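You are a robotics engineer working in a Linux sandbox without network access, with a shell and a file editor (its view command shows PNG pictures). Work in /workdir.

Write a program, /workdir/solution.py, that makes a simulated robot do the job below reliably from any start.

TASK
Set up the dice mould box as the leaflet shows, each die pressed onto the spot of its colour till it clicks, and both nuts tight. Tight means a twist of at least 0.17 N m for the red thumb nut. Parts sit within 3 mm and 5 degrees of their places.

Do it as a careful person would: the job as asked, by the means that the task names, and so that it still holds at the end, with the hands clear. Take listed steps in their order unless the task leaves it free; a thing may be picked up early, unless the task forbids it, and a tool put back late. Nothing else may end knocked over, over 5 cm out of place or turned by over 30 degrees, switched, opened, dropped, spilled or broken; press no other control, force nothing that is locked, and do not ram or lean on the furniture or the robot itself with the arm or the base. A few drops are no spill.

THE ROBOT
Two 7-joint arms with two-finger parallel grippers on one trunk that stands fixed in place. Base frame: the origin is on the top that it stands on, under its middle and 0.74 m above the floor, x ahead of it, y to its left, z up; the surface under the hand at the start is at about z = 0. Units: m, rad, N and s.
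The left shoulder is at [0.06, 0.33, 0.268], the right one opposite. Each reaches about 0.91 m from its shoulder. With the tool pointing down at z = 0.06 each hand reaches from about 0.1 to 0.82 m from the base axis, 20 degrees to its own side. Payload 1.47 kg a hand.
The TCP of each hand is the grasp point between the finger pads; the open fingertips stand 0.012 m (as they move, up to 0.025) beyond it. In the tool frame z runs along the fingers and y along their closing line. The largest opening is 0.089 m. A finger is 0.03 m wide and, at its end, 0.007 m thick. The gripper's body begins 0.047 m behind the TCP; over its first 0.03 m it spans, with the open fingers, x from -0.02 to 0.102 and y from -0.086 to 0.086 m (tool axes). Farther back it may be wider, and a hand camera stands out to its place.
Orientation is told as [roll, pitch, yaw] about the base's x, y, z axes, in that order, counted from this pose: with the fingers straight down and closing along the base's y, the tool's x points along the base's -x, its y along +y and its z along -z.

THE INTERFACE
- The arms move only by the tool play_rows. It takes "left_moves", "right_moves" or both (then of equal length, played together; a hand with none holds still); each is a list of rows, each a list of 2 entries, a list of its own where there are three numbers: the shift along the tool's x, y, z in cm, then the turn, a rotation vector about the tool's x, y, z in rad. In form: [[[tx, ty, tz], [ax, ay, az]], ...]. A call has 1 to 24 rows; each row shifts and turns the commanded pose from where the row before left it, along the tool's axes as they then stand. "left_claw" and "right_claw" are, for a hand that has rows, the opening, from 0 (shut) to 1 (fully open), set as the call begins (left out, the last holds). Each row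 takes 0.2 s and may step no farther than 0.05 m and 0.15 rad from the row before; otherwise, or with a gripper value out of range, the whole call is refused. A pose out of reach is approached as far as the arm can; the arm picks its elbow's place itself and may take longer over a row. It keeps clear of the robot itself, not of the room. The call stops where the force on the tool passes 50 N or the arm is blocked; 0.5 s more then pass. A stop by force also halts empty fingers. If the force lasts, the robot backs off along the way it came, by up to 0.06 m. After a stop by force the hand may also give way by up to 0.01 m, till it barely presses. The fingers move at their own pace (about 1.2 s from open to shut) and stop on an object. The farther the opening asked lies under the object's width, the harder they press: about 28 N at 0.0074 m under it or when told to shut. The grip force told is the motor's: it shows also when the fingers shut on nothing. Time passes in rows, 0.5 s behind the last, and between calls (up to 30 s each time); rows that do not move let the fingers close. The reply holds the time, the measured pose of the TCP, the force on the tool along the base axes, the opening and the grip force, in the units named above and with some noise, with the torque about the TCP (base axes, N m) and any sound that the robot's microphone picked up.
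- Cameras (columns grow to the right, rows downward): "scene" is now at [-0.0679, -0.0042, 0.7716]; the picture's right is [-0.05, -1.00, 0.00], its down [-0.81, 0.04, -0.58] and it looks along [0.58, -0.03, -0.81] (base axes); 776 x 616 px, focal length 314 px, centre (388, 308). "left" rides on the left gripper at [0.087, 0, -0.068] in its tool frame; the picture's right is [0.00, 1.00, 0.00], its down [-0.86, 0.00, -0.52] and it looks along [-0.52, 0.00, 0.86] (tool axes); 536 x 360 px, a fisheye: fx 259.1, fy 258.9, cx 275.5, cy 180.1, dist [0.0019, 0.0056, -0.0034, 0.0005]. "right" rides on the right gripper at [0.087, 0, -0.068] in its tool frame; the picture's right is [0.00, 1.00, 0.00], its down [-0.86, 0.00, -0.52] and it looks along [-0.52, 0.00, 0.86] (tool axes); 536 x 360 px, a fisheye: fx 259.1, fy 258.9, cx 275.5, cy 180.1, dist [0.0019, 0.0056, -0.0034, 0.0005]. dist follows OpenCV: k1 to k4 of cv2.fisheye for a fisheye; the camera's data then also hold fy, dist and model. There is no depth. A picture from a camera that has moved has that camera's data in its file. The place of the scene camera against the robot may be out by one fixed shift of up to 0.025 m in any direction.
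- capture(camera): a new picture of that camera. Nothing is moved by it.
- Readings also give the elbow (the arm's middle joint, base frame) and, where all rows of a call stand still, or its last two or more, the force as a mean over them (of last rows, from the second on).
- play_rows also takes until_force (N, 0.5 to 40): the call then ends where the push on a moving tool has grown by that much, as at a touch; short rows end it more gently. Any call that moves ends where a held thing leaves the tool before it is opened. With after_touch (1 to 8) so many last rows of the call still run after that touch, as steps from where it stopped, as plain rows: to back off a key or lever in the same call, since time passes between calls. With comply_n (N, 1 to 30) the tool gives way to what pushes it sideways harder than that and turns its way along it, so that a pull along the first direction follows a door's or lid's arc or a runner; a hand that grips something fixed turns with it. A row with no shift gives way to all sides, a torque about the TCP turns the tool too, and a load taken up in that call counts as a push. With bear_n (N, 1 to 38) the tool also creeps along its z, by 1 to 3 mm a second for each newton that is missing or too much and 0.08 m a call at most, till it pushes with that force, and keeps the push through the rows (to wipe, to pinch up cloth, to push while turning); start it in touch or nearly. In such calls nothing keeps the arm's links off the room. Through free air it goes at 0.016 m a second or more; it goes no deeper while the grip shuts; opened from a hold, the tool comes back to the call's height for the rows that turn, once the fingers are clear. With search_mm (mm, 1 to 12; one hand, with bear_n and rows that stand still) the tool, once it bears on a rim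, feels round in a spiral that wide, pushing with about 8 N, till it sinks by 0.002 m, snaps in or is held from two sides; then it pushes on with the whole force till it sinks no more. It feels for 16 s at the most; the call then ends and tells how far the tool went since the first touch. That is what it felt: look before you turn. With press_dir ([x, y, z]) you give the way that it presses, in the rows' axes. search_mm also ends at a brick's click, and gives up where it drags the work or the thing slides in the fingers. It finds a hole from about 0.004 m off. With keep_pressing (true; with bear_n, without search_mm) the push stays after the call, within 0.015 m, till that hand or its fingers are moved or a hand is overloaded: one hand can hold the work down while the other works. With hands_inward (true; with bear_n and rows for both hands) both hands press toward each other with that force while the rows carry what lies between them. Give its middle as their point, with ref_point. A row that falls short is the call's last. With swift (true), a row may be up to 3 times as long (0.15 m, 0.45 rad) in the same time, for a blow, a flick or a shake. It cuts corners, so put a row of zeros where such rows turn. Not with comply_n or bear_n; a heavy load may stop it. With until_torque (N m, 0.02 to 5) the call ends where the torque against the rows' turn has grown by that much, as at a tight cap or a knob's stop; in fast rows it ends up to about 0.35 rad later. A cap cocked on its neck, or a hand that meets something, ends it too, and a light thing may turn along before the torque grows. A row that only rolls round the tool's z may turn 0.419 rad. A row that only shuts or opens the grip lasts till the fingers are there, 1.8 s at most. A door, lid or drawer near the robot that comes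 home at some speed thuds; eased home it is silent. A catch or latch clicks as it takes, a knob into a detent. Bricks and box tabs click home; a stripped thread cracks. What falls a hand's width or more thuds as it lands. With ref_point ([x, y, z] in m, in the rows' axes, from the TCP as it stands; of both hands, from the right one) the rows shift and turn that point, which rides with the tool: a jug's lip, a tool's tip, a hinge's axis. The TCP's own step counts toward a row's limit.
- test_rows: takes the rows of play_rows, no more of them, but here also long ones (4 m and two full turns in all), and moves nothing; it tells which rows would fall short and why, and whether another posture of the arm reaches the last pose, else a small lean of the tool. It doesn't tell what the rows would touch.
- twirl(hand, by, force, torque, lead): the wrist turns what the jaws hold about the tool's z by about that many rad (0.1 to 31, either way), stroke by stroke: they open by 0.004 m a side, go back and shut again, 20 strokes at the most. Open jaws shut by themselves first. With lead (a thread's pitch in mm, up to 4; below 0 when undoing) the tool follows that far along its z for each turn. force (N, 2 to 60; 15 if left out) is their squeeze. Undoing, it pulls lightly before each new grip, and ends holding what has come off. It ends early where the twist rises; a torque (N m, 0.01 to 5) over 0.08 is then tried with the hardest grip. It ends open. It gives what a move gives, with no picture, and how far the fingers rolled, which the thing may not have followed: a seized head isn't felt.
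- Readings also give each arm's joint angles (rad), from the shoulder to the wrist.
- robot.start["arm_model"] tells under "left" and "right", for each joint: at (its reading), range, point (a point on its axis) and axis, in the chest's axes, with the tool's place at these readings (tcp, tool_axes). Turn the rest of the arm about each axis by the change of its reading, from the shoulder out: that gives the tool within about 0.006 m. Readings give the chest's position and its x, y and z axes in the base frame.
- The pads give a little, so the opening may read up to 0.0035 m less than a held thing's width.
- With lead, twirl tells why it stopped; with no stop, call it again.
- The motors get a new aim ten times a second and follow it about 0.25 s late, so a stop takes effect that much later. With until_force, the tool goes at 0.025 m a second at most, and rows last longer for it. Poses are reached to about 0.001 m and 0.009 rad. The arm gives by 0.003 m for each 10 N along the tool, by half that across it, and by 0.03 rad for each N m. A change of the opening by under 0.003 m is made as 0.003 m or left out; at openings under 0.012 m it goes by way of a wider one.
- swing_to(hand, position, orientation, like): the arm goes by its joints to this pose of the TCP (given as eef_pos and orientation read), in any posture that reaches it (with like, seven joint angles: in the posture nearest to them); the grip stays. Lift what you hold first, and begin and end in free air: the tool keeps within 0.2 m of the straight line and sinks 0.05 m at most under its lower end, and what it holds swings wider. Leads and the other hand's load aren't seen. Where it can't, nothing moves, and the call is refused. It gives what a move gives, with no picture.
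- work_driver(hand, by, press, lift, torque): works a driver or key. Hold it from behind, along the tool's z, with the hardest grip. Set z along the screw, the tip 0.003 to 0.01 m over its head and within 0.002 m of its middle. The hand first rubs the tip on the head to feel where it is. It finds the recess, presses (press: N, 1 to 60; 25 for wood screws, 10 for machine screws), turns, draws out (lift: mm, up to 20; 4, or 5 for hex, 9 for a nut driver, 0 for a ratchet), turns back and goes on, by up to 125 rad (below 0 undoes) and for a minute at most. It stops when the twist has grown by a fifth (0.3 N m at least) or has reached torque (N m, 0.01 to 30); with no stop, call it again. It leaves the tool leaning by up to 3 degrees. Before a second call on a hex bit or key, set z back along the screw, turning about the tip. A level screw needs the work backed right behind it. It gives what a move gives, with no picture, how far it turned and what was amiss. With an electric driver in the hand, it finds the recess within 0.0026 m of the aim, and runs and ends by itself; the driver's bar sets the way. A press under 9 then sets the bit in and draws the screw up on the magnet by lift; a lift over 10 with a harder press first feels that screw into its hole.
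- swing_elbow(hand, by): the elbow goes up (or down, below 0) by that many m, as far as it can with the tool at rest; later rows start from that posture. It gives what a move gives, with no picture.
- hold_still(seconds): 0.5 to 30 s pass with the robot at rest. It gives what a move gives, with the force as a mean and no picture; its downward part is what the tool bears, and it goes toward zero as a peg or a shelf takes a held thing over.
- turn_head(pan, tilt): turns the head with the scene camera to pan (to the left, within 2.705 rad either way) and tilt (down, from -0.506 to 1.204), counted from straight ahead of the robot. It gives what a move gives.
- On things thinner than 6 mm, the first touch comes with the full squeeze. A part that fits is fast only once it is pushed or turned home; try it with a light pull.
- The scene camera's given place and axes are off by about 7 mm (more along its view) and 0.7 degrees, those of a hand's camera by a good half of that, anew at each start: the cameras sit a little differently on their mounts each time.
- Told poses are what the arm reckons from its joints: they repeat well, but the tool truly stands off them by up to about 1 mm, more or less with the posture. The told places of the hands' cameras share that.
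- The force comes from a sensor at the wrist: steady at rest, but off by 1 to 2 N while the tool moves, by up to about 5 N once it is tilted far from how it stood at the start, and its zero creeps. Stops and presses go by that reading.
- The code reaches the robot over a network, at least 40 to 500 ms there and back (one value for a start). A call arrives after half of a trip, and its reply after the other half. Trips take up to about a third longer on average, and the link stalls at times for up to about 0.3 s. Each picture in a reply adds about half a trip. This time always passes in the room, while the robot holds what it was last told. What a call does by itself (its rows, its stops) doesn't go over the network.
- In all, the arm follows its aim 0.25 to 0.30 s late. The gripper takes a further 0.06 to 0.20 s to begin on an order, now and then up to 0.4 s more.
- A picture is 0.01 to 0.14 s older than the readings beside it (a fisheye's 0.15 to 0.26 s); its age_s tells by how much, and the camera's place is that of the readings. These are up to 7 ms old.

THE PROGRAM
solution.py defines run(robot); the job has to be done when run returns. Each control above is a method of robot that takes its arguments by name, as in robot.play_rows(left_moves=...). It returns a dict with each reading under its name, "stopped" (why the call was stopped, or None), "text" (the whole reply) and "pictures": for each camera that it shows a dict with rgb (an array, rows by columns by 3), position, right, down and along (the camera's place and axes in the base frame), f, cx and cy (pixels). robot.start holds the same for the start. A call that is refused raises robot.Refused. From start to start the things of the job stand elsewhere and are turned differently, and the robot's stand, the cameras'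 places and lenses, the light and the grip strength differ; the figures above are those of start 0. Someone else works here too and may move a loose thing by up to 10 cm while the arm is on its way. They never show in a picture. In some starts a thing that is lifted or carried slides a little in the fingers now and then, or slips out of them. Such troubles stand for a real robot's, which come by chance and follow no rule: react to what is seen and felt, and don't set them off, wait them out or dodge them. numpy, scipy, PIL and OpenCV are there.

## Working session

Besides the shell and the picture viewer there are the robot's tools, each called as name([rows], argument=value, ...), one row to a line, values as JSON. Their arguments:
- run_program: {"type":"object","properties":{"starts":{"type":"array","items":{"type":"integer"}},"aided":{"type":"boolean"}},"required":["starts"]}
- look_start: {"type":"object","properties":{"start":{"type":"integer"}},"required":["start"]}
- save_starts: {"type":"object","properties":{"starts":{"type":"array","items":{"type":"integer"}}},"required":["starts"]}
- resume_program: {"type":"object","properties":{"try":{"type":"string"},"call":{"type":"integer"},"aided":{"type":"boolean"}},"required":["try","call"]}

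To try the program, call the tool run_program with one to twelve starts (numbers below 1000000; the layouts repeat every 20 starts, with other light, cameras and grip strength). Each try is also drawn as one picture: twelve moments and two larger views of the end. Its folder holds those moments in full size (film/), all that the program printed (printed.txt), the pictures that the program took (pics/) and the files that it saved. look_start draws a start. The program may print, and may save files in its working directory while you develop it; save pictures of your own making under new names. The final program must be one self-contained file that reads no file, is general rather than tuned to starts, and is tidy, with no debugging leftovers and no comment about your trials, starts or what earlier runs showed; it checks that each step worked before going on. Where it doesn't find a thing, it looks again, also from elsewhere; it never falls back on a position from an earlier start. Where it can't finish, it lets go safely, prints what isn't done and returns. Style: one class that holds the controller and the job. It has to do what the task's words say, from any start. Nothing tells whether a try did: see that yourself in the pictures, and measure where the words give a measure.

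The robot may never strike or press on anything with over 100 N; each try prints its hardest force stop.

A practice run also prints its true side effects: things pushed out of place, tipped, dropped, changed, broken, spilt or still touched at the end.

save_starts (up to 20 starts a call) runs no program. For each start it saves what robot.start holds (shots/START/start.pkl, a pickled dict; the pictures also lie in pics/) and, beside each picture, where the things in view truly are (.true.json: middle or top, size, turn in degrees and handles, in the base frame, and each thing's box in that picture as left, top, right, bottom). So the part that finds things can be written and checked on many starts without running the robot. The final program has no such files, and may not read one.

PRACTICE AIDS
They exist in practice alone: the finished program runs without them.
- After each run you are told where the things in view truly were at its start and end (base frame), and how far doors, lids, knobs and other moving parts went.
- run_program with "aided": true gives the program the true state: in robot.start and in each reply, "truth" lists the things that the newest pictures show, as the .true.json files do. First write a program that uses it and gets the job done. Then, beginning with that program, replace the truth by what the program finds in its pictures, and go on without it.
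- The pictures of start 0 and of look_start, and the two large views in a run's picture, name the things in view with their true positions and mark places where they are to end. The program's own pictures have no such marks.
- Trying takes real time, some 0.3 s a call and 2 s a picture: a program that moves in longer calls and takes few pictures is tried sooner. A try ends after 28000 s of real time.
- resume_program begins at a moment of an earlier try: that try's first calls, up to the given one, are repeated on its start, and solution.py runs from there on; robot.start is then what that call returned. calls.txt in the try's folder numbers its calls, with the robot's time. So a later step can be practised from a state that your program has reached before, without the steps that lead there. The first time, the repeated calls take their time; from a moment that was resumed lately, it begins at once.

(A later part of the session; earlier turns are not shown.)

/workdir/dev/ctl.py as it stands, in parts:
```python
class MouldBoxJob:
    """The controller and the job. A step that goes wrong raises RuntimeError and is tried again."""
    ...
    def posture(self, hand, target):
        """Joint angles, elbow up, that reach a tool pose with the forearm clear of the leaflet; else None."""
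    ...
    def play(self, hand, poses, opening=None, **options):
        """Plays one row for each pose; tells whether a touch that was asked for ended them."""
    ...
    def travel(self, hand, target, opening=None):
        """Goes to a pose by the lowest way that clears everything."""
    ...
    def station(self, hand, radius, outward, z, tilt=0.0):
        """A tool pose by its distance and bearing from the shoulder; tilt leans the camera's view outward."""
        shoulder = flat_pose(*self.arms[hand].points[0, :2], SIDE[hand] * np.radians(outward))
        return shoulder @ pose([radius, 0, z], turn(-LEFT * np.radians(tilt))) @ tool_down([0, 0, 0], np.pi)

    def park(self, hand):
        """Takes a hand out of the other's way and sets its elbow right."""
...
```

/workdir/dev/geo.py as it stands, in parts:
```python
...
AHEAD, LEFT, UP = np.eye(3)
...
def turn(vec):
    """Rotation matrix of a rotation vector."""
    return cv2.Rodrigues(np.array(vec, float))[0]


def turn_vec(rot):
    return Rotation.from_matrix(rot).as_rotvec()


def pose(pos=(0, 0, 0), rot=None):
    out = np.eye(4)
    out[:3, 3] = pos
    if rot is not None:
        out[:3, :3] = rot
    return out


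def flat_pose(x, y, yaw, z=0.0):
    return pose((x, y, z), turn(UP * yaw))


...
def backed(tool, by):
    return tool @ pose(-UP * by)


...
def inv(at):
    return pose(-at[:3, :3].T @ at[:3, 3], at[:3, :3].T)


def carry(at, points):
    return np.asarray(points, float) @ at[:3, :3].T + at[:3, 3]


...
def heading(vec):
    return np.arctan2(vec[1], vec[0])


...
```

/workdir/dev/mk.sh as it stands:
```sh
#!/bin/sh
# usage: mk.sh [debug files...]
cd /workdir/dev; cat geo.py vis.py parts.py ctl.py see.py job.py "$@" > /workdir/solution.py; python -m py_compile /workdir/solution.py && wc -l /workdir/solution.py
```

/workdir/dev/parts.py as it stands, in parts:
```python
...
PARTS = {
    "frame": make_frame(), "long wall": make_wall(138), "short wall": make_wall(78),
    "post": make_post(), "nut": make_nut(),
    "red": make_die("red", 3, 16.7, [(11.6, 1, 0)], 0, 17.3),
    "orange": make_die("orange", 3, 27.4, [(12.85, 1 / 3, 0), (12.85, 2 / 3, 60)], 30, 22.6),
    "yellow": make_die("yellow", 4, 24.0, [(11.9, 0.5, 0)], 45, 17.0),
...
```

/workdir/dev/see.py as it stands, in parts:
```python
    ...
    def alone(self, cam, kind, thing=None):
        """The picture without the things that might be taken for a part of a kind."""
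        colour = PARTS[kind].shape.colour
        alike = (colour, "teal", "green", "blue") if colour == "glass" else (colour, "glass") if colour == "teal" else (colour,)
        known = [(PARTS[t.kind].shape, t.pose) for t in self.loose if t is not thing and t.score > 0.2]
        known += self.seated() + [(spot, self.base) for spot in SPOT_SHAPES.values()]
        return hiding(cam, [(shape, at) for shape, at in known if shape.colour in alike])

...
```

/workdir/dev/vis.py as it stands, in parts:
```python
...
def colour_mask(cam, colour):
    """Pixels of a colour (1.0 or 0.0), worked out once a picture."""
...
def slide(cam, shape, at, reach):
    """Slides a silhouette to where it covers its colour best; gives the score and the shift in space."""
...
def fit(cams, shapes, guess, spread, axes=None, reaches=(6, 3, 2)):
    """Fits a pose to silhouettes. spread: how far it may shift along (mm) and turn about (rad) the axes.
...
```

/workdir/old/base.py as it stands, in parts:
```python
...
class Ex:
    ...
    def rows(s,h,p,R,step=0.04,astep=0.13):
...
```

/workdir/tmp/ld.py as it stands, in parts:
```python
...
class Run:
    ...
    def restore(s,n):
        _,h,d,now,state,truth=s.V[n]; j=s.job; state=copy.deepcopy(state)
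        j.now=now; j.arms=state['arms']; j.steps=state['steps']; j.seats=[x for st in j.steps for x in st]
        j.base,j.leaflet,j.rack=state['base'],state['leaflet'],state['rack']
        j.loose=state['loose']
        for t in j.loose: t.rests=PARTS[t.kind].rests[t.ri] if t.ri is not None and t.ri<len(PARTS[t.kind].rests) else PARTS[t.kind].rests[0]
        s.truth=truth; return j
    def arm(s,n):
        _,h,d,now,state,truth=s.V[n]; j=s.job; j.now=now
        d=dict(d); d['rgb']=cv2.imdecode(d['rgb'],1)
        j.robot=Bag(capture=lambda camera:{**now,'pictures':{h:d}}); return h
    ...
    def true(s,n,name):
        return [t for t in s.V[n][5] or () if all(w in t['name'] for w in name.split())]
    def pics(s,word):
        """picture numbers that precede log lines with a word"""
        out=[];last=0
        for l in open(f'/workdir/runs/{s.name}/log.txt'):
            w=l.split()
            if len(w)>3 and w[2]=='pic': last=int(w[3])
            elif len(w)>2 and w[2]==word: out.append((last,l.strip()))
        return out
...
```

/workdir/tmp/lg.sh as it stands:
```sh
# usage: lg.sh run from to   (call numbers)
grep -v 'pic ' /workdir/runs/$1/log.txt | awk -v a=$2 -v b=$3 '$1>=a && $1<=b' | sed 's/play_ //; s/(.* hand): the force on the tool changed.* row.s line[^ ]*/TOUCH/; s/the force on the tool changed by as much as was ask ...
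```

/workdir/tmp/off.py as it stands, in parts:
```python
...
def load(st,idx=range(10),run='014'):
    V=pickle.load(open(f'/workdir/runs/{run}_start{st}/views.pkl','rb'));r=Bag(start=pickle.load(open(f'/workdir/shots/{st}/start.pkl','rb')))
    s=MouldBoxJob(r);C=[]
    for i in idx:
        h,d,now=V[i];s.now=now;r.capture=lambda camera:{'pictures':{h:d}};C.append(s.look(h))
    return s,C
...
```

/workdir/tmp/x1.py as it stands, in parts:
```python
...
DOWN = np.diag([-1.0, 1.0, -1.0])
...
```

View /workdir/tmp/a.png

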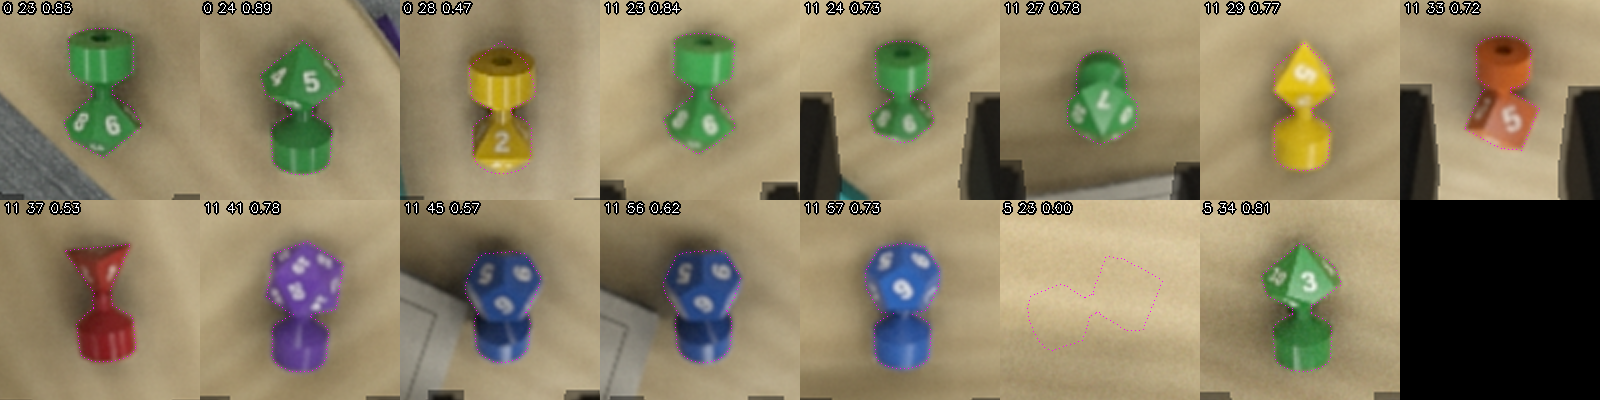

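```bash
cd /workdir; export OMP_NUM_THREADS=1 OPENBLAS_NUM_THREADS=1; cat > tmp/u7.py <<'EOF'
exec(open('/workdir/tmp/ld.py').read())
def allfits(j,cams,kind,rests,near,yaws,reach,n=3):
    tries=[]
    for rest,yaw in itertools.product(rests,yaws):
        spot=near@flat_pose(0,0,yaw)
        slid=[slide(cam,rest.look,spot@rest.pose,reach) for cam in cams]
        tries.append((sum(s for s,_ in slid),rest,pose(np.median([s for _,s in slid],0))@spot))
    tries.sort(key=lambda t:-t[0]); d=tries[0][2][:3,0]
    out=[]
    for sg in (1,-1):
        F=[]
        for s,rest,spot in [t for t in tries if sg*t[2][:3,0]@d>0][:n]:
            axes=pose(carry(spot@rest.pose,PARTS[kind].middle),spot[:3,:3])
            f=fit(cams,[rest.look],spot@rest.pose,rest.spread,axes,(5,3,2,2)); F.append((round(float(s),2),round(float(f.score),2)))
        out.append(F)
    return out
for name in ('015_start0','015_start11','015_start5'):
    r=Run(name)
    for p,l in r.pics('inspect'):
        j=r.restore(p); h=r.arm(p); kind=l.split()[3]
        thing=min((t for t in j.loose if t.kind==kind),key=lambda t:-t.score)
        cam=j.alone(r.cam(p),kind,thing); near=pose(carry(thing.pose,PARTS[kind].middle)*[1,1,0])
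        print(name[9:],p,kind,*allfits(j,[cam],kind,thing.rests,near,thing.rests[0].yaws,12,4))
        m=colour_mask(cam,kind); n,lab=cv2.connectedComponents((1-m).astype('uint8'),connectivity=4); cnt=np.bincount(lab.ravel())
        cam.masks[kind]=cv2.morphologyEx(np.maximum(m,(cnt[lab]<300)).astype('float32'),cv2.MORPH_CLOSE,np.ones((3,3)))
        print('    filled',*allfits(j,[cam],kind,thing.rests,near,thing.rests[0].yaws,12,4))
EOF
python tmp/u7.py
```

```text
0 23 green [(0.74, 0.6), (0.73, 0.79), (0.73, 0.83), (0.73, 0.79)] [(0.67, 0.3), (0.66, 0.3), (0.66, 0.29), (0.65, 0.23)]
    filled [(0.8, 0.61), (0.8, 0.79), (0.8, 0.83), (0.8, 0.8)] [(0.73, 0.33), (0.72, 0.3), (0.72, 0.28), (0.72, 0.32)]
0 24 green [(0.72, 0.89), (0.71, 0.81), (0.7, 0.88), (0.69, 0.85)] [(0.66, 0.31), (0.66, 0.33), (0.65, 0.34), (0.65, 0.29)]
    filled [(0.78, 0.89), (0.77, 0.8), (0.77, 0.88), (0.76, 0.85)] [(0.73, 0.31), (0.72, 0.32), (0.72, 0.35), (0.71, 0.3)]
0 28 yellow [(0.67, 0.47), (0.65, 0.46), (0.65, 0.27), (0.65, 0.4)] [(0.65, 0.46), (0.64, 0.46), (0.63, 0.5), (0.63, 0.8)]
    filled [(0.72, 0.46), (0.7, 0.41), (0.7, 0.29), (0.7, 0.3)] [(0.69, 0.46), (0.69, 0.48), (0.67, 0.78), (0.67, 0.48)]
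11 23 green [(0.74, 0.69), (0.74, 0.8), (0.73, 0.79), (0.73, 0.84)] [(0.67, 0.31), (0.66, 0.31), (0.66, 0.28), (0.66, 0.3)]
    filled [(0.79, 0.79), (0.79, 0.64), (0.79, 0.78), (0.78, 0.81)] [(0.72, 0.29), (0.72, 0.3), (0.71, 0.31), (0.71, 0.24)]
11 24 green [(0.74, 0.72), (0.73, 0.73), (0.72, 0.63), (0.72, 0.58)] [(0.68, 0.46), (0.68, 0.43), (0.66, 0.43), (0.66, 0.39)]
    filled [(0.8, 0.71), (0.79, 0.73), (0.78, 0.57), (0.78, 0.63)] [(0.72, 0.43), (0.71, 0.45), (0.7, 0.41), (0.69, 0.4)]
11 27 green [(0.82, 0.78), (0.81, 0.74), (0.81, 0.71), (0.8, 0.68)] []
    filled [(0.92, 0.79), (0.9, 0.75), (0.9, 0.71), (0.89, 0.68)] []
11 29 yellow [(0.67, 0.71), (0.67, 0.65), (0.66, 0.77), (0.66, 0.62)] [(0.66, 0.42), (0.66, 0.43), (0.65, 0.35), (0.62, 0.44)]
    filled [(0.7, 0.64), (0.69, 0.63), (0.69, 0.72), (0.69, 0.59)] [(0.69, 0.39), (0.68, 0.4), (0.67, 0.35), (0.65, 0.43)]
11 33 orange [(0.75, 0.71), (0.69, 0.72), (0.68, 0.49), (0.65, 0.41)] [(0.58, 0.25), (0.57, 0.2), (0.56, 0.22), (0.56, 0.28)]
    filled [(0.83, 0.71), (0.78, 0.72), (0.77, 0.49), (0.74, 0.41)] [(0.6, 0.3), (0.6, 0.31), (0.6, 0.29), (0.59, 0.24)]
11 37 red [(0.7, 0.44), (0.7, 0.53), (0.65, 0.48), (0.64, 0.37)] [(0.48, 0.23), (0.48, 0.2), (0.46, 0.2), (0.43, 0.14)]
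    filled [(0.71, 0.45), (0.71, 0.54), (0.66, 0.48), (0.64, 0.38)] [(0.49, 0.2), (0.48, 0.22), (0.46, 0.2), (0.44, 0.14)]
11 41 purple [(0.85, 0.78), (0.84, 0.76), (0.84, 0.77), (0.83, 0.69)] [(0.58, 0.33), (0.58, 0.34), (0.57, 0.33), (0.56, 0.28)]
    filled [(0.9, 0.78), (0.89, 0.73), (0.89, 0.76), (0.89, 0.65)] [(0.59, 0.31), (0.59, 0.29), (0.59, 0.32), (0.57, 0.27)]
11 45 blue [(0.71, 0.57), (0.7, 0.56), (0.69, 0.53), (0.69, 0.5)] [(0.64, 0.29), (0.63, 0.35), (0.63, 0.32), (0.62, 0.33)]
    filled [(0.81, 0.57), (0.8, 0.56), (0.79, 0.53), (0.79, 0.5)] [(0.73, 0.29), (0.73, 0.35), (0.73, 0.32), (0.71, 0.33)]
11 56 blue [(0.68, 0.52), (0.67, 0.62), (0.67, 0.52), (0.66, 0.59)] [(0.65, 0.3), (0.64, 0.33), (0.64, 0.34), (0.64, 0.32)]
    filled [(0.78, 0.62), (0.78, 0.52), (0.77, 0.51), (0.76, 0.6)] [(0.75, 0.31), (0.74, 0.33), (0.73, 0.32), (0.73, 0.34)]
11 57 blue [(0.8, 0.73), (0.76, 0.7), (0.75, 0.57), (0.74, 0.7)] [(0.65, 0.36), (0.65, 0.29), (0.64, 0.34), (0.63, 0.33)]
    filled [(0.86, 0.71), (0.83, 0.69), (0.81, 0.59), (0.81, 0.69)] [(0.72, 0.35), (0.71, 0.3), (0.71, 0.33), (0.69, 0.33)]
5 23 green [(0.0, 0.0), (0.0, 0.0), (0.0, 0.0), (0.0, 0.0)] [(0.0, 0.0), (0.0, 0.0), (0.0, 0.0), (0.0, 0.0)]
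    filled [(0.0, 0.0), (0.0, 0.0), (0.0, 0.0), (0.0, 0.0)] [(0.0, 0.0), (0.0, 0.0), (0.0, 0.0), (0.0, 0.0)]
5 34 green [(0.71, 0.81), (0.7, 0.73), (0.7, 0.8), (0.69, 0.77)] [(0.66, 0.32), (0.66, 0.35), (0.65, 0.35), (0.65, 0.36)]
    filled [(0.79, 0.81), (0.78, 0.75), (0.77, 0.81), (0.76, 0.78)] [(0.74, 0.34), (0.73, 0.34), (0.73, 0.36), (0.73, 0.34)]
```

```bash
cd /workdir; sh tmp/lg.sh 015_start18 52 75 260; cat runs/015_start18/printed.txt | cut -c1-250; python - <<'EOF'
import json,glob
for st in range(20):
    T={}
    for c in ('scene','left','right'):
        for t in json.load(open(f'/workdir/shots/{st}/pics/000_{c}.true.json'))['things']: T[(t['name'],tuple(t['centre']))]=t
    near=[(k[0].split()[0]+k[0].split()[-1],k[1][:2]) for k in T if min((k[1][0]-.06)**2+(k[1][1]-s*.33)**2 for s in (1,-1))<.2**2 or k[1][0]<.22 or k[1][0]>.72]
    print(st,len(T),[ (t['centre'][:2],t['yaw']) for t in T.values() if 'base' in t['name']],near)
EOF
```

```text
 52 85.1 . r 24 [ 335.8 -422.5 308.2] F [ 0.2 -0.1 0.1] w60.4 
 53 86.9 . r 6 [ 305. -536.8 339.8] F [ 0.2 -0.3 -0.2] w60.4 
 53 86.9 survey green 
 53 86.9 base True 0.53 [ 0.3 0.1 -0. ] 6.7
 53 86.9 stock frame [228 77 6] 0.52 z1.0 | long wall [606 450 28] 0.47 z1.0 | long wall [-102 -310 2] 0.21 z-0.0 | short wall [702 533 29] 0.86 z1.0 | short wall [899 -51 2] 0.22 z0.0 | post [334 -20 28] 0.63 z1.0 | post [943 27 28] 0.70 z1.0 | post [577 601 
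 53 86.9 fill green
 53 86.9 choose green right False 9.4 [ 85.6 214.6 29.6] open 34
 54 102.7 . r 24 _claw=0.38 [140.1 146.7 331. ] F [-0.6 0. 0.6] w33.2 
 54 102.7 !! fill play_rows was refused: row 1 steps farther than a row can; nothing moved
 54 102.7 free_hands
 55 107.2 . r 19 [ 306.7 -536.1 339. ] F [-0.1 -0.1 -0.1] w33.2 
 55 107.2 survey green
 56 108.8 . l 5 _claw=0 [459.4 458.9 319.2] F [ 0. -0.5 -0.5] w0.0 
 58 112.1 . l 8 _claw=0 [541.9 201.4 318.3] F [ 0. 0. -0.3] w0.0 
 60 114.5 . l 4 _claw=0 [441. 109.7 319. ] F [ 0.4 0. -0.3] w0.0 
 62 116.3 . l 5 _claw=0 [272. 118.5 329.2] F [-0.1 -0.1 -0.2] w0.0 
 64 120.0 . l 14 _claw=0 [306.5 536.9 330.2] F [ 0.1 0. -0.3] w0.0 
 66 121.0 . l 1 [306.1 535.6 340.4] F [ 0. 0.1 -0.4] w0.0 
 67 122.8 . r 5 _claw=0 [ 460.9 -459.1 319.5] F [-1.2 0.1 0.2] w0.0 
 69 125.3 . r 8 _claw=0 [ 543.7 -199.5 319.2] F [ 0.3 -0.1 0.1] w0.0 
 71 127.1 . r 4 _claw=0 [ 441.8 -110.1 319.5] F [-0.8 0.4 0.4] w0.0 
 73 128.9 . r 5 _claw=0 [ 273.2 -118.3 329.5] F [ 0.1 -0.3 0.2] w0.0 
 75 132.6 . r 14 _claw=0 [ 307.3 -536.5 330.1] F [ 0. 0. -0.1] w0.0 
Setback: play_rows was refused: row 1 steps farther than a row can; nothing moved
Setback: stopped in row 23 (left hand): the arm was blocked (arm near the other arm); the commanded pose is now the measured one
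Setback: play_rows was refused: row 1 steps farther than a row can; nothing moved
Setback: play_rows was refused: row 1 steps farther than a row can; nothing moved
Setback: stopped in row 23 (left hand): the arm was blocked (arm near the other arm); the commanded pose is now the measured one
Not done: green, yellow, orange, red, purple, blue, pink, post, post, post, post, long wall, long wall, short wall, short wall, frame, nut, nut, tightening the nuts.
t=297 calls=158 pics=62 cpu=45
0 16 [([0.526, 0.01], -150.0)] []
1 16 [([0.456, -0.003], 47.0)] []
2 16 [([0.496, -0.063], 91.0)] []
3 16 [([0.486, -0.077], 85.0)] []
4 16 [([0.443, -0.1], -166.0)] []
5 16 [([0.528, -0.033], -15.0)] []
6 16 [([0.499, -0.043], 90.0)] []
7 16 [([0.48, 0.001], 95.0)] []
8 16 [([0.438, 0.021], 176.0)] []
9 16 [([0.575, -0.031], 87.0)] []
10 16 [([0.513, -0.025], 86.0)] [('clampframe', (0.254, -0.3))]
11 16 [([0.552, -0.134], -35.0)] [('pinkdie', (0.248, -0.319))]
12 16 [([0.436, 0.062], 1.0)] []
13 16 [([0.535, 0.073], 88.0)] []
14 16 [([0.495, 0.087], -120.0)] []
15 16 [([0.5, 0.0], 90.0)] [('groovedpost', (0.254, 0.365))]
16 16 [([0.529, -0.044], -7.0)] []
17 16 [([0.497, 0.005], 79.0)] []
18 16 [([0.479, 0.205], 157.0)] [('groovedpost', (0.806, 0.388)), ('groovedpost', (0.757, 0.396)), ('shortwall', (0.743, 0.489)), ('reddie', (0.149, -0.117)), ('greendie', (0.104, 0.233)), ('pinkdie', (0.041, 0.166)), ('bluedie', (0.132, -0.229))]
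19 16 [([0.531, -0.145], -178.0)] []
```

View /workdir/runs/015_start18/film.png

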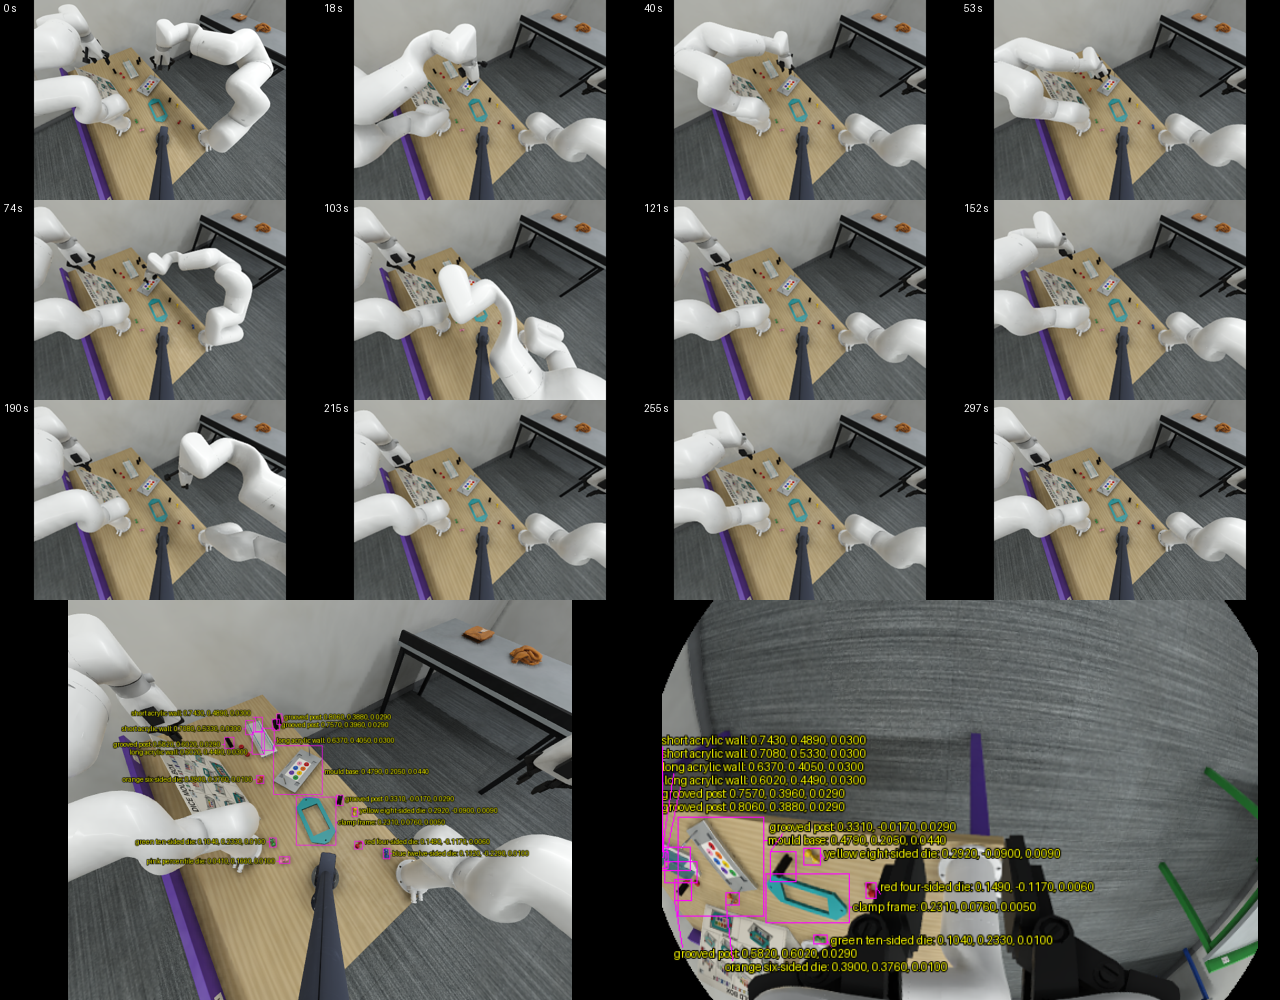

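```bash
cd /workdir; cat > tmp/x2.py <<'EOF'

import pickle
def run(robot):
    j = MouldBoxJob(robot); out = []
    j.play("left", [j.arms["left"].aim])
    k = 0
    for hand, start in (("left", (0.3, -45, 0.2, 0)), ("right", (0.42, -50, 0.2, 0))):
        j.travel(hand, j.station(hand, *start))
        a = j.arms[hand].aim; sh = j.arms[hand].points[0]
        P = [(0.104, 0.233), (0.041, 0.166), (0.149, -0.117), (0.132, -0.229), (0.16, 0.2), (0.16, 0.12), (0.1, 0.1), (0.22, 0.3), (0.1, 0.0)]
        for x, y in P:
            out_dir = heading(np.array([x, y]) - sh[:2])
            for lean in (0, 0.3, 0.6):
                for yaw in (0, 1.57, -1.57):
                    T = pose([x, y, 0.03], turn(UP * out_dir) @ turn(LEFT * lean) @ turn(UP * (np.pi + yaw)) @ DOWN)
                    q = j.posture(hand, T)
                    if q is None: continue
                    mid = backed(T, 0.08); rows = []; p = a
                    for t in (mid, T):
                        s = inv(p) @ t; p = t; rows.append([(s[:3, 3] * 100).tolist(), turn_vec(s[:3, :3]).tolist()])
                    r = robot.test_rows(**{hand + "_moves": rows})
                    out.append((hand, x, y, lean, yaw, T, q, r["text"]))
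                    if k < 2: print({a: b for a, b in r.items() if a != "pictures"})
                    k += 1
        j.park(hand)
    pickle.dump(out, open("scan.pkl", "wb"))
EOF
sh dev/mk.sh ../tmp/x2.py
```

```text
1418 /workdir/solution.py
```

resume_program(try="015_start18", call=53)

```text
start 18: the program ran to its end; ended at 112 s after 122 calls; force stops 0; side effects: none; picture: runs/017_start18/film.png
truly, at the start (base frame, m): mould base middle [0.479, 0.205, 0.044], turned 157.0 degrees; grooved post middle [0.331, -0.017, 0.029], turned 85.0 degrees; grooved post middle [0.806, 0.388, 0.029], turned -164.0 degrees; grooved post middle [0.757, 0.396, 0.029], turned -40.0 degrees; grooved post middle [0.582, 0.602, 0.029], turned 45.0 degrees; long acrylic wall middle [0.602, 0.449, 0.03], turned 38.0 degrees; long acrylic wall middle [0.637, 0.405, 0.03], turned 38.0 degrees; short acrylic wall middle [0.708, 0.533, 0.03], turned 38.0 degrees; short acrylic wall middle [0.743, 0.489, 0.03], turned 38.0 degrees; clamp frame middle [0.231, 0.076, 0.005], turned 34.0 degrees; red four-sided die middle [0.149, -0.117, 0.006], turned -109.0 degrees; orange six-sided die middle [0.39, 0.376, 0.01], turned -96.0 degrees; yellow eight-sided die middle [0.292, -0.09, 0.009], turned 91.0 degrees; green ten-sided die middle [0.104, 0.233, 0.01], turned -145.0 degrees; pink percentile die middle [0.041, 0.166, 0.01], turned 110.0 degrees; blue twelve-sided die middle [0.132, -0.229, 0.01], turned 102.0 degrees
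truly, at the end (base frame, m): mould base middle [0.479, 0.205, 0.044], turned 157.0 degrees; grooved post middle [0.331, -0.017, 0.029], turned 85.0 degrees; grooved post middle [0.806, 0.388, 0.029], turned -164.0 degrees; grooved post middle [0.757, 0.396, 0.029], turned -40.0 degrees; grooved post middle [0.582, 0.602, 0.029], turned 45.0 degrees; long acrylic wall middle [0.602, 0.449, 0.03], turned 38.0 degrees; long acrylic wall middle [0.637, 0.405, 0.03], turned 38.0 degrees; short acrylic wall middle [0.708, 0.533, 0.03], turned 38.0 degrees; short acrylic wall middle [0.743, 0.489, 0.03], turned 38.0 degrees; clamp frame middle [0.231, 0.076, 0.005], turned 34.0 degrees; red four-sided die middle [0.149, -0.117, 0.006], turned -109.0 degrees; orange six-sided die middle [0.39, 0.376, 0.01], turned -96.0 degrees; yellow eight-sided die middle [0.292, -0.09, 0.009], turned 91.0 degrees; green ten-sided die middle [0.104, 0.233, 0.01], turned -145.0 degrees; pink percentile die middle [0.041, 0.166, 0.01], turned 110.0 degrees; blue twelve-sided die middle [0.132, -0.229, 0.01], turned 102.0 degrees
{'stopped': None, 'text': 'every row is in reach', 'every row is in reach': ''}
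{'stopped': None, 'text': "left hand would fall short: row 2 (row 2: the arm would meet the robot's body; short by 0.021 m and 0.0 rad; no clear posture reaches the last pose from here)", 'left hand would fall short': "row 2 (row 2: the arm would meet the robot's body; short by 0.021 m and 0.0 rad; no clear posture reaches the last pose from here)"}
```

```bash
cd /workdir; export OMP_NUM_THREADS=1; cat > tmp/u8.py <<'EOF'
exec(open('/workdir/tmp/ld.py').read())
r=Run('015_start18'); j=r.job
print(j.arms['left'].limits.T.round(2).tolist(), (j.arms['left'].points*1e3).round())
out=pickle.load(open('/workdir/runs/017_start18/scan.pkl','rb'))
last=None
for hand,x,y,lean,yaw,T,q,text in out:
    key=(hand,x,y)
    if key!=last: print(); print(hand,x,y,end=': ')
    last=key
    import re
    t='ok' if 'every' in text else ('body' if "body" in text else 'arm' if 'other arm' in text else text[27:70])+' '+','.join(re.findall(r'short by ([\d.]+) m',text))+('!' if 'no clear' in text else '')
    print('(%.1f %+d %s)'%(lean,round(yaw/1.57),t),end=' ')
EOF
python tmp/u8.py
```

```text
[[-3.05, -2.02, -3.05, -0.05, -3.05, -1.66, -3.05], [3.05, 2.06, 3.05, 3.16, 3.05, 3.11, 3.05]] [[ 60. 330. 268.]
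 [ 60. 330. 268.]
 [-23. 253. 538.]
 [ 20. 276. 558.]
 [324. 451. 572.]
 [324. 451. 572.]
 [389. 490. 475.]]

left 0.104 0.233: (0.6 +0 ok) (0.6 +1 body 0.021!) (0.6 -1 body 0.021!) 
left 0.041 0.166: (0.6 +0 body 0.011!) (0.6 +1 ok) (0.6 -1 ok) 
left 0.149 -0.117: (0.0 +0 ok) (0.0 +1 ok) (0.0 -1 ok) (0.3 +0 arm 0.023) (0.3 +1 arm 0.027) (0.3 -1 arm 0.019) (0.6 +0 arm 0.06!) (0.6 +1 arm 0.072!) (0.6 -1 arm 0.045!) 
left 0.132 -0.229: (0.0 +0 arm 0.069!) (0.0 +1 arm 0.069!) (0.0 -1 arm 0.069!) (0.3 +0 arm 0.111!) (0.3 +1 arm 0.124!) (0.3 -1 arm 0.105!) (0.6 +0 arm 0.15!) (0.6 +1 arm 0.171!) (0.6 -1 arm 0.126!) 
left 0.16 0.2: (0.6 +0 ok) (0.6 +1 ok) (0.6 -1 ok) 
left 0.16 0.12: (0.3 +0 ok) (0.3 +1 ok) (0.3 -1 ok) (0.6 +0 ok) (0.6 +1 ok) (0.6 -1 ok) 
left 0.1 0.1: (0.3 +0 ok) (0.3 +1 ok) (0.3 -1 ok) (0.6 +0 ok) (0.6 +1 ok) (0.6 -1 body 0.063!) 
left 0.22 0.3: (0.6 +0 ok) (0.6 +1 ok) (0.6 -1 ok) 
left 0.1 0.0: (0.0 +0 body 0.031!) (0.0 +1 ok) (0.0 -1 body 0.006!) (0.3 +0 body 0.027!) (0.3 +1 ok) (0.3 -1 body 0.009!) (0.6 +0 arm 0.027!) (0.6 +1 arm 0.033) (0.6 -1 arm 0.022) 
right 0.104 0.233: (0.0 +0 arm 0.082!) (0.0 +1 arm 0.131!) (0.0 -1 arm 0.079!) (0.3 +0 arm 0.112!) (0.3 +1 arm 0.129!) (0.3 -1 arm 0.107!) (0.6 +0 arm 0.127!) (0.6 +1 body 0.117!) (0.6 -1 arm 0.136!) 
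right 0.041 0.166: (0.0 +0 arm 0.081!) (0.0 +1 arm 0.037!) (0.0 -1 arm 0.059!) (0.3 +0 arm 0.107!) (0.3 +1 arm 0.103!) (0.3 -1 arm 0.124!) (0.6 +0 arm 0.152!) (0.6 +1 arm 0.131!) (0.6 -1 arm 0.165!) 
right 0.149 -0.117: (0.3 +0 ok) (0.3 +1 ok) (0.3 -1 ok) (0.6 +0 ok) (0.6 +1 ok) (0.6 -1 ok) 
right 0.132 -0.229: (0.6 +0 ok) (0.6 +1 ok) (0.6 -1 ok) 
right 0.16 0.2: (0.0 +0 arm 0.016!) (0.0 +1 arm 0.006!) (0.0 -1 arm 0.01!) (0.3 +0 arm 0.039!) (0.3 +1 arm 0.021!) (0.3 -1 arm 0.025!) (0.6 +0 : row 1, 2 (row 1: the arm is stretched; sh 0.016!) (0.6 +1 body 0.052!) (0.6 -1 : row 1, 2 (row 1: the arm is stretched; sh 0.016!) 
right 0.16 0.12: (0.0 +0 ok) (0.0 +1 ok) (0.0 -1 ok) (0.3 +0 ok) (0.3 +1 ok) (0.3 -1 ok) (0.6 +0 ok) (0.6 +1 ok) (0.6 -1 ok) 
right 0.1 0.1: (0.0 +0 ok) (0.0 +1 ok) (0.0 -1 ok) (0.3 +0 arm 0.023!) (0.3 +1 arm 0.022!) (0.3 -1 arm 0.028!) (0.6 +0 arm 0.069!) (0.6 +1 arm 0.055!) (0.6 -1 arm 0.071!) 
right 0.22 0.3: (0.0 +0 ok) (0.0 +1 arm 0.022!) (0.0 -1 ok) 
right 0.1 0.0: (0.0 +0 body 0.021!) (0.0 +1 body 0.003!) (0.0 -1 ok) (0.3 +0 body 0.011!) (0.3 +1 body 0.01!) (0.3 -1 ok) (0.6 +0 body 0.03) (0.6 +1 arm 0.011) (0.6 -1 arm 0.02) 
```

```bash
cd /workdir; cat tmp/ed.py; python - <<'EOF'
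import pickle,glob
f=glob.glob('/workdir/runs/004_start0/*.pkl')[:1] or glob.glob('/workdir/runs/00*/*.pkl')[:1]
r=pickle.load(open(f[0],'rb')); print(f,[k for k in r])
EOF
cat tmp/mock.py | head -120; cat tmp/mk2.sh
```

```text
def sub(f,a,b):
    f='/workdir/dev/'+f+'.py';s=open(f).read(); assert s.count(a)==1,(f,s.count(a),a); open(f,'w').write(s.replace(a,b))
def cut(f,a,b,new):
    f='/workdir/dev/'+f+'.py';s=open(f).read(); assert s.count(a)==1,(f,s.count(a),a); i=s.index(a);j=len(s) if b is None else s.index(b,i+1); open(f,'w').write(s[:i]+new+s[j:])
['/workdir/runs/004_start0/a0.pkl'] ['stopped', 'text', 'taken', 'truth', 'pictures']
import sys,os,pickle
exec(open('/workdir/tmp/off.py').read())
exec(''.join(open(f'/workdir/dev/{f}.py').read() for f in ('ctl','see','job')))
RGB=dict(red=(.75,.1,.1),orange=(.9,.4,.08),yellow=(.9,.75,.1),green=(.15,.6,.2),teal=(.1,.6,.62),blue=(.12,.3,.8),purple=(.45,.2,.7),pink=(.9,.5,.7),white=(.82,.82,.82),black=(.08,.08,.08),glass=(.4,.58,.63))
class Mock:
    class Refused(Exception): pass
    def __init__(m,st,seed,drop):
        f=f'/workdir/tmp/world{st}.pkl'
        if not os.path.exists(f):
            s,C=load(st);s.find_leaflet(C);s.find_base(C);s.find_rack(C);s.take_stock(C)
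            pickle.dump((s.leaflet,s.base,s.rack,[(t.kind,t.pose) for t in s.loose],s.free_table),open(f,'wb'))
        m.leaflet,m.base,m.rack,L,m.free=pickle.load(open(f,'rb'));m.things=[Bag(kind=k,pose=p,by={},snapped=False,turned=0) for k,p in L]
        [t.pose.__setitem__((2,3),t.pose[2,3]-carry(t.pose,PARTS[t.kind].shape.points)[:,2].min()+.005*('wall' in t.kind)) for t in m.things]
        m.start=pickle.load(open(f'/workdir/shots/{st}/start.pkl','rb'));m.k=MouldBoxJob(m);m.rng=np.random.default_rng(seed);m.drop=drop
        m.cmd={h:m.k.tool(h) for h in HANDS};m.at=dict(m.cmd);m.w={h:.089 for h in HANDS};m.q={h:m.k.joints(h) for h in HANDS};m.t=0;m.F={h:0 for h in HANDS}
        m.lens=m.start['pictures']['left'];m.mount=inv(m.cmd['left'])@pose(m.lens['position'],np.array([m.lens[k] for k in('right','down','along')]).T)
        m.eye={h:pose(m.rng.normal(0,.002,3),turn(m.rng.normal(0,.004,3))) for h in HANDS}
    def reply(m,stop=None,**k):
        r=dict(time_s=m.t,stopped=stop,**k)
        for h in HANDS:
            q=m.k.posture(h,m.at[h]);m.q[h]=m.q[h] if q is None else q
            r.update({h+'_eef_pos':m.at[h][:3,3],h+'_orientation':Rotation.from_matrix(m.at[h][:3,:3]@DOWN).as_euler('xyz'),h+'_joint angles':m.q[h],h+'_grip_width':m.w[h],h+'_wrist_force':[0,0,m.F[h]]})
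        return r
    def held(m,h): return next((t for t in m.things if h in t.by),None)
    def place(m,h):
        T=m.cmd[h];t=m.held(h);pen=0;heard={}
        if t:
            P=T@t.by[h];part=PARTS[t.kind];low=carry(P,part.shape.points)[:,2].min();l=carry(inv(m.base),carry(P,part.middle));floor=.005 if 'wall' in t.kind and norm(P[:2,3]-m.rack[:2,3])<.12 else 0
            for s in m.k.seats:
                if s.kind==t.kind and norm(l[:2]-s.pose[:2,3])<.02: floor=s.pose[2,3]+(0 if norm(l[:2]-s.pose[:2,3])<.002 else part.entry)
            pen=max(floor-low,0) if len(t.by)==1 else 0
        else:
            for o in m.things:
                c=carry(inv(T),carry(o.pose,PARTS[o.kind].shape.cloud));tip=finger_tip(m.w[h])
                u=(abs(c[:,0])<.015)&(abs(c[:,1])>m.w[h]/2-1e-4)&(abs(c[:,1])<m.w[h]/2+.007)&(c[:,2]<tip)&(c[:,2]>tip-.03)
                if u.any() and tip-c[u,2].min()>pen: pen=tip-c[u,2].min();t=o
        m.F[h]=pen*3300;m.at[h]=raised(T,pen)
        if t and h in t.by: t.pose=m.at[h]@t.by[h]
        if t and t.kind in SPOTS and m.F[h]>m.snap and not t.snapped and abs(t.pose[2,3]-.0141)<.002: t.snapped=True;m.heard={'heard':'snap'}
    def claw(m,h,w):
        t=m.held(h)
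        if t and w>m.w[h]:
            del t.by[h]
            if not t.by and t.kind=='nut' and abs(t.pose[2,2])<.95: t.pose=flat_pose(*t.pose[:2,3],0)
            if not t.by and 'wall' in t.kind and abs(t.pose[2,2])<.95: t.pose=flat_pose(*t.pose[:2,3],heading(t.pose[:3,0]))@PARTS[t.kind].rests[1][0].pose
        elif t: return
        elif w<m.w[h]:
            for o in m.things:
                c=carry(inv(m.at[h]),carry(o.pose,PARTS[o.kind].shape.cloud));u=(abs(c[:,0])<.015)&(abs(c[:,1])<m.w[h]/2)&(c[:,2]<finger_tip(np.ptp(c[:,1]).clip(0,.05)))&(c[:,2]>-.017)
                if u.any() and np.ptp(c[u,1])>w:
                    H=inv(m.at[h])@o.pose;w=np.ptp(c[u,1])
                    if 'wall' in o.kind or o.kind in('post','frame'):
                        a=H[:3,abs(H[1,:3]).argmax()];a=a*np.sign(a[1]);H=turned_about(UP*.017,turn(np.cross(a,LEFT)))@H;c=carry(H,PARTS[o.kind].shape.cloud);w=np.ptp(c[u,1]);w=.004 if w<.005 else w
                    o.by[h]=pose([0,-(H[1,3] if w<.005 else (c[u,1].max()+c[u,1].min())/2),0])@H;o.n=m.rng.integers(8,20) if m.rng.random()<m.drop else 1e9;break
        m.w[h]=w
    def play_rows(m,until_force=None,bear_n=None,search_mm=None,**k):
        h='left' if 'left_moves' in k else 'right';m.heard={};m.t+=.7;F0=m.F[h];assert 1<=len(k[h+'_moves'])<=24
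        if h+'_claw' in k: m.claw(h,k[h+'_claw']*.089);m.t+=.3
        for sh,ro in k[h+'_moves']:
            if norm(sh)>5 or norm(ro)>.15: raise m.Refused('step %.1f %.2f'%(norm(sh),norm(ro)))
            m.cmd[h]=m.cmd[h]@pose(np.array(sh)/100,turn(ro));m.place(h);m.t+=.2;t=m.held(h)
            if t and len(t.by)==1 and norm(sh)>1:
                t.n-=1
                if t.n<0:
                    del t.by[h];m.w[h]=0;rs=PARTS[t.kind].rests;rs=rs[0 if t.kind in SPOTS or t.kind=='frame' else 1]
                    p=np.argwhere(m.free>.07 if 'wall' in t.kind or t.kind=='frame' else m.free>.035);p=np.c_[MAP_X[p[:,0]],MAP_Y[p[:,1]]];p=p[(p[:,0]>.25)];p=p[norm(p-t.pose[:2,3]+m.rng.normal(0,.03,2)).argmin()]
                    t.pose=flat_pose(*p,m.rng.uniform(0,7))@rs[0].pose;return m.reply(f'stopped ({h} hand): the held thing left the tool')
            if until_force and m.F[h]-F0>until_force: m.cmd[h]=m.at[h];m.place(h);return m.reply('changed by as much as was asked',**m.heard)
            if m.F[h]>50: m.cmd[h]=m.at[h];m.place(h);return m.reply('force')
        return m.reply(**m.heard)
    def swing_to(m,hand,position,orientation,like):
        m.cmd[hand]=pose(position,Rotation.from_euler('xyz',orientation).as_matrix()@DOWN);m.place(hand);m.t+=3;return m.reply()
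    def twirl(m,hand,by,force,torque,lead):
        t=min((t for t in m.things if t.kind=='nut'),key=lambda t:norm(t.pose[:3,3]-m.at[hand][:3,3]));a=min(by,37-t.turned);t.turned+=a;m.t+=4*a+3
        t.pose=raised(t.pose,-a/6283);m.cmd[hand]=raised(m.cmd[hand],-a/6283);m.w[hand]=.038;m.place(hand)
        return m.reply('rose to the torque asked for' if a<by else None,**{'fingers rolled':a})
    def capture(m,camera):
        L=m.lens;told=m.at[camera]@m.mount;cam=Bag(pose=told@m.eye[camera],dist=np.array(L['dist']),focal=2*np.array([L['f'],L['fy']]),centre=2*np.array([L['cx'],L['cy']])+.5)
        im=np.zeros((720,1072,3),np.float32)+np.float32([.62,.55,.41])
        def draw(sh,T,c=None):
            px=project(cam,carry(T,sh.cloud))
            for p in sh.patches:
                if (carry(inv(cam.pose)@T,sh.cloud[p])[:,2]>0).any(): cv2.fillConvexPoly(im,cv2.convexHull(np.round(px[p]*8).astype(np.int32)),RGB[c or sh.colour],shift=3)
        draw(LEAFLET,m.leaflet)
        for y in range(-170,170,60): draw(Bag(cloud=grid((25,65),(y,y+45),(0,))[:,:2]@SHEET*MM,patches=[np.arange(4)]),m.leaflet,'teal')
        draw(RACK,m.rack);draw(PLATE,m.base)
        for s in SPOT_SHAPES.values(): draw(s,m.base)
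        for t in sorted(m.things,key=lambda t:-norm(carry(t.pose,PARTS[t.kind].middle)-cam.pose[:3,3])):
            inrack='wall' in t.kind and abs(t.pose[2,3]-.005)<.003 and t.pose[2,2]>.9
            draw(PARTS[t.kind].rests[0][0].look if inrack else PARTS[t.kind].shape,t.pose)
        im=cv2.resize(im,(536,360),interpolation=cv2.INTER_AREA)
        return {'pictures':{camera:{**L,'rgb':(im*255).astype('uint8'),'position':told[:3,3],'right':told[:3,0],'down':told[:3,1],'along':told[:3,2]}}}
st=int(sys.argv[1]);drop=float(sys.argv[2]) if len(sys.argv)>2 else 0;seed=int(sys.argv[3]) if len(sys.argv)>3 else 0
m=Mock(st,seed,drop);m.snap=12 if st%2 else 30
os.makedirs(f'/workdir/tmp/mock{st}',exist_ok=True);os.chdir(f'/workdir/tmp/mock{st}')
exec(open('/workdir/dev/dbg.py').read());SAVE=False
print('== start',st);run(m)
# usage: mk2.sh drop starts...
d=$1; shift; export OMP_NUM_THREADS=1 OPENBLAS_NUM_THREADS=1
echo "$@" | tr ' ' '\n' | xargs -P2 -I{} sh -c "timeout 280 python /workdir/tmp/mock.py {} $d > /workdir/tmp/mo{}.txt 2>&1"
for s in "$@"; do uniq -c /workdir/tmp/mo$s.txt | tail -n 9 | cut -c1-160; done
```

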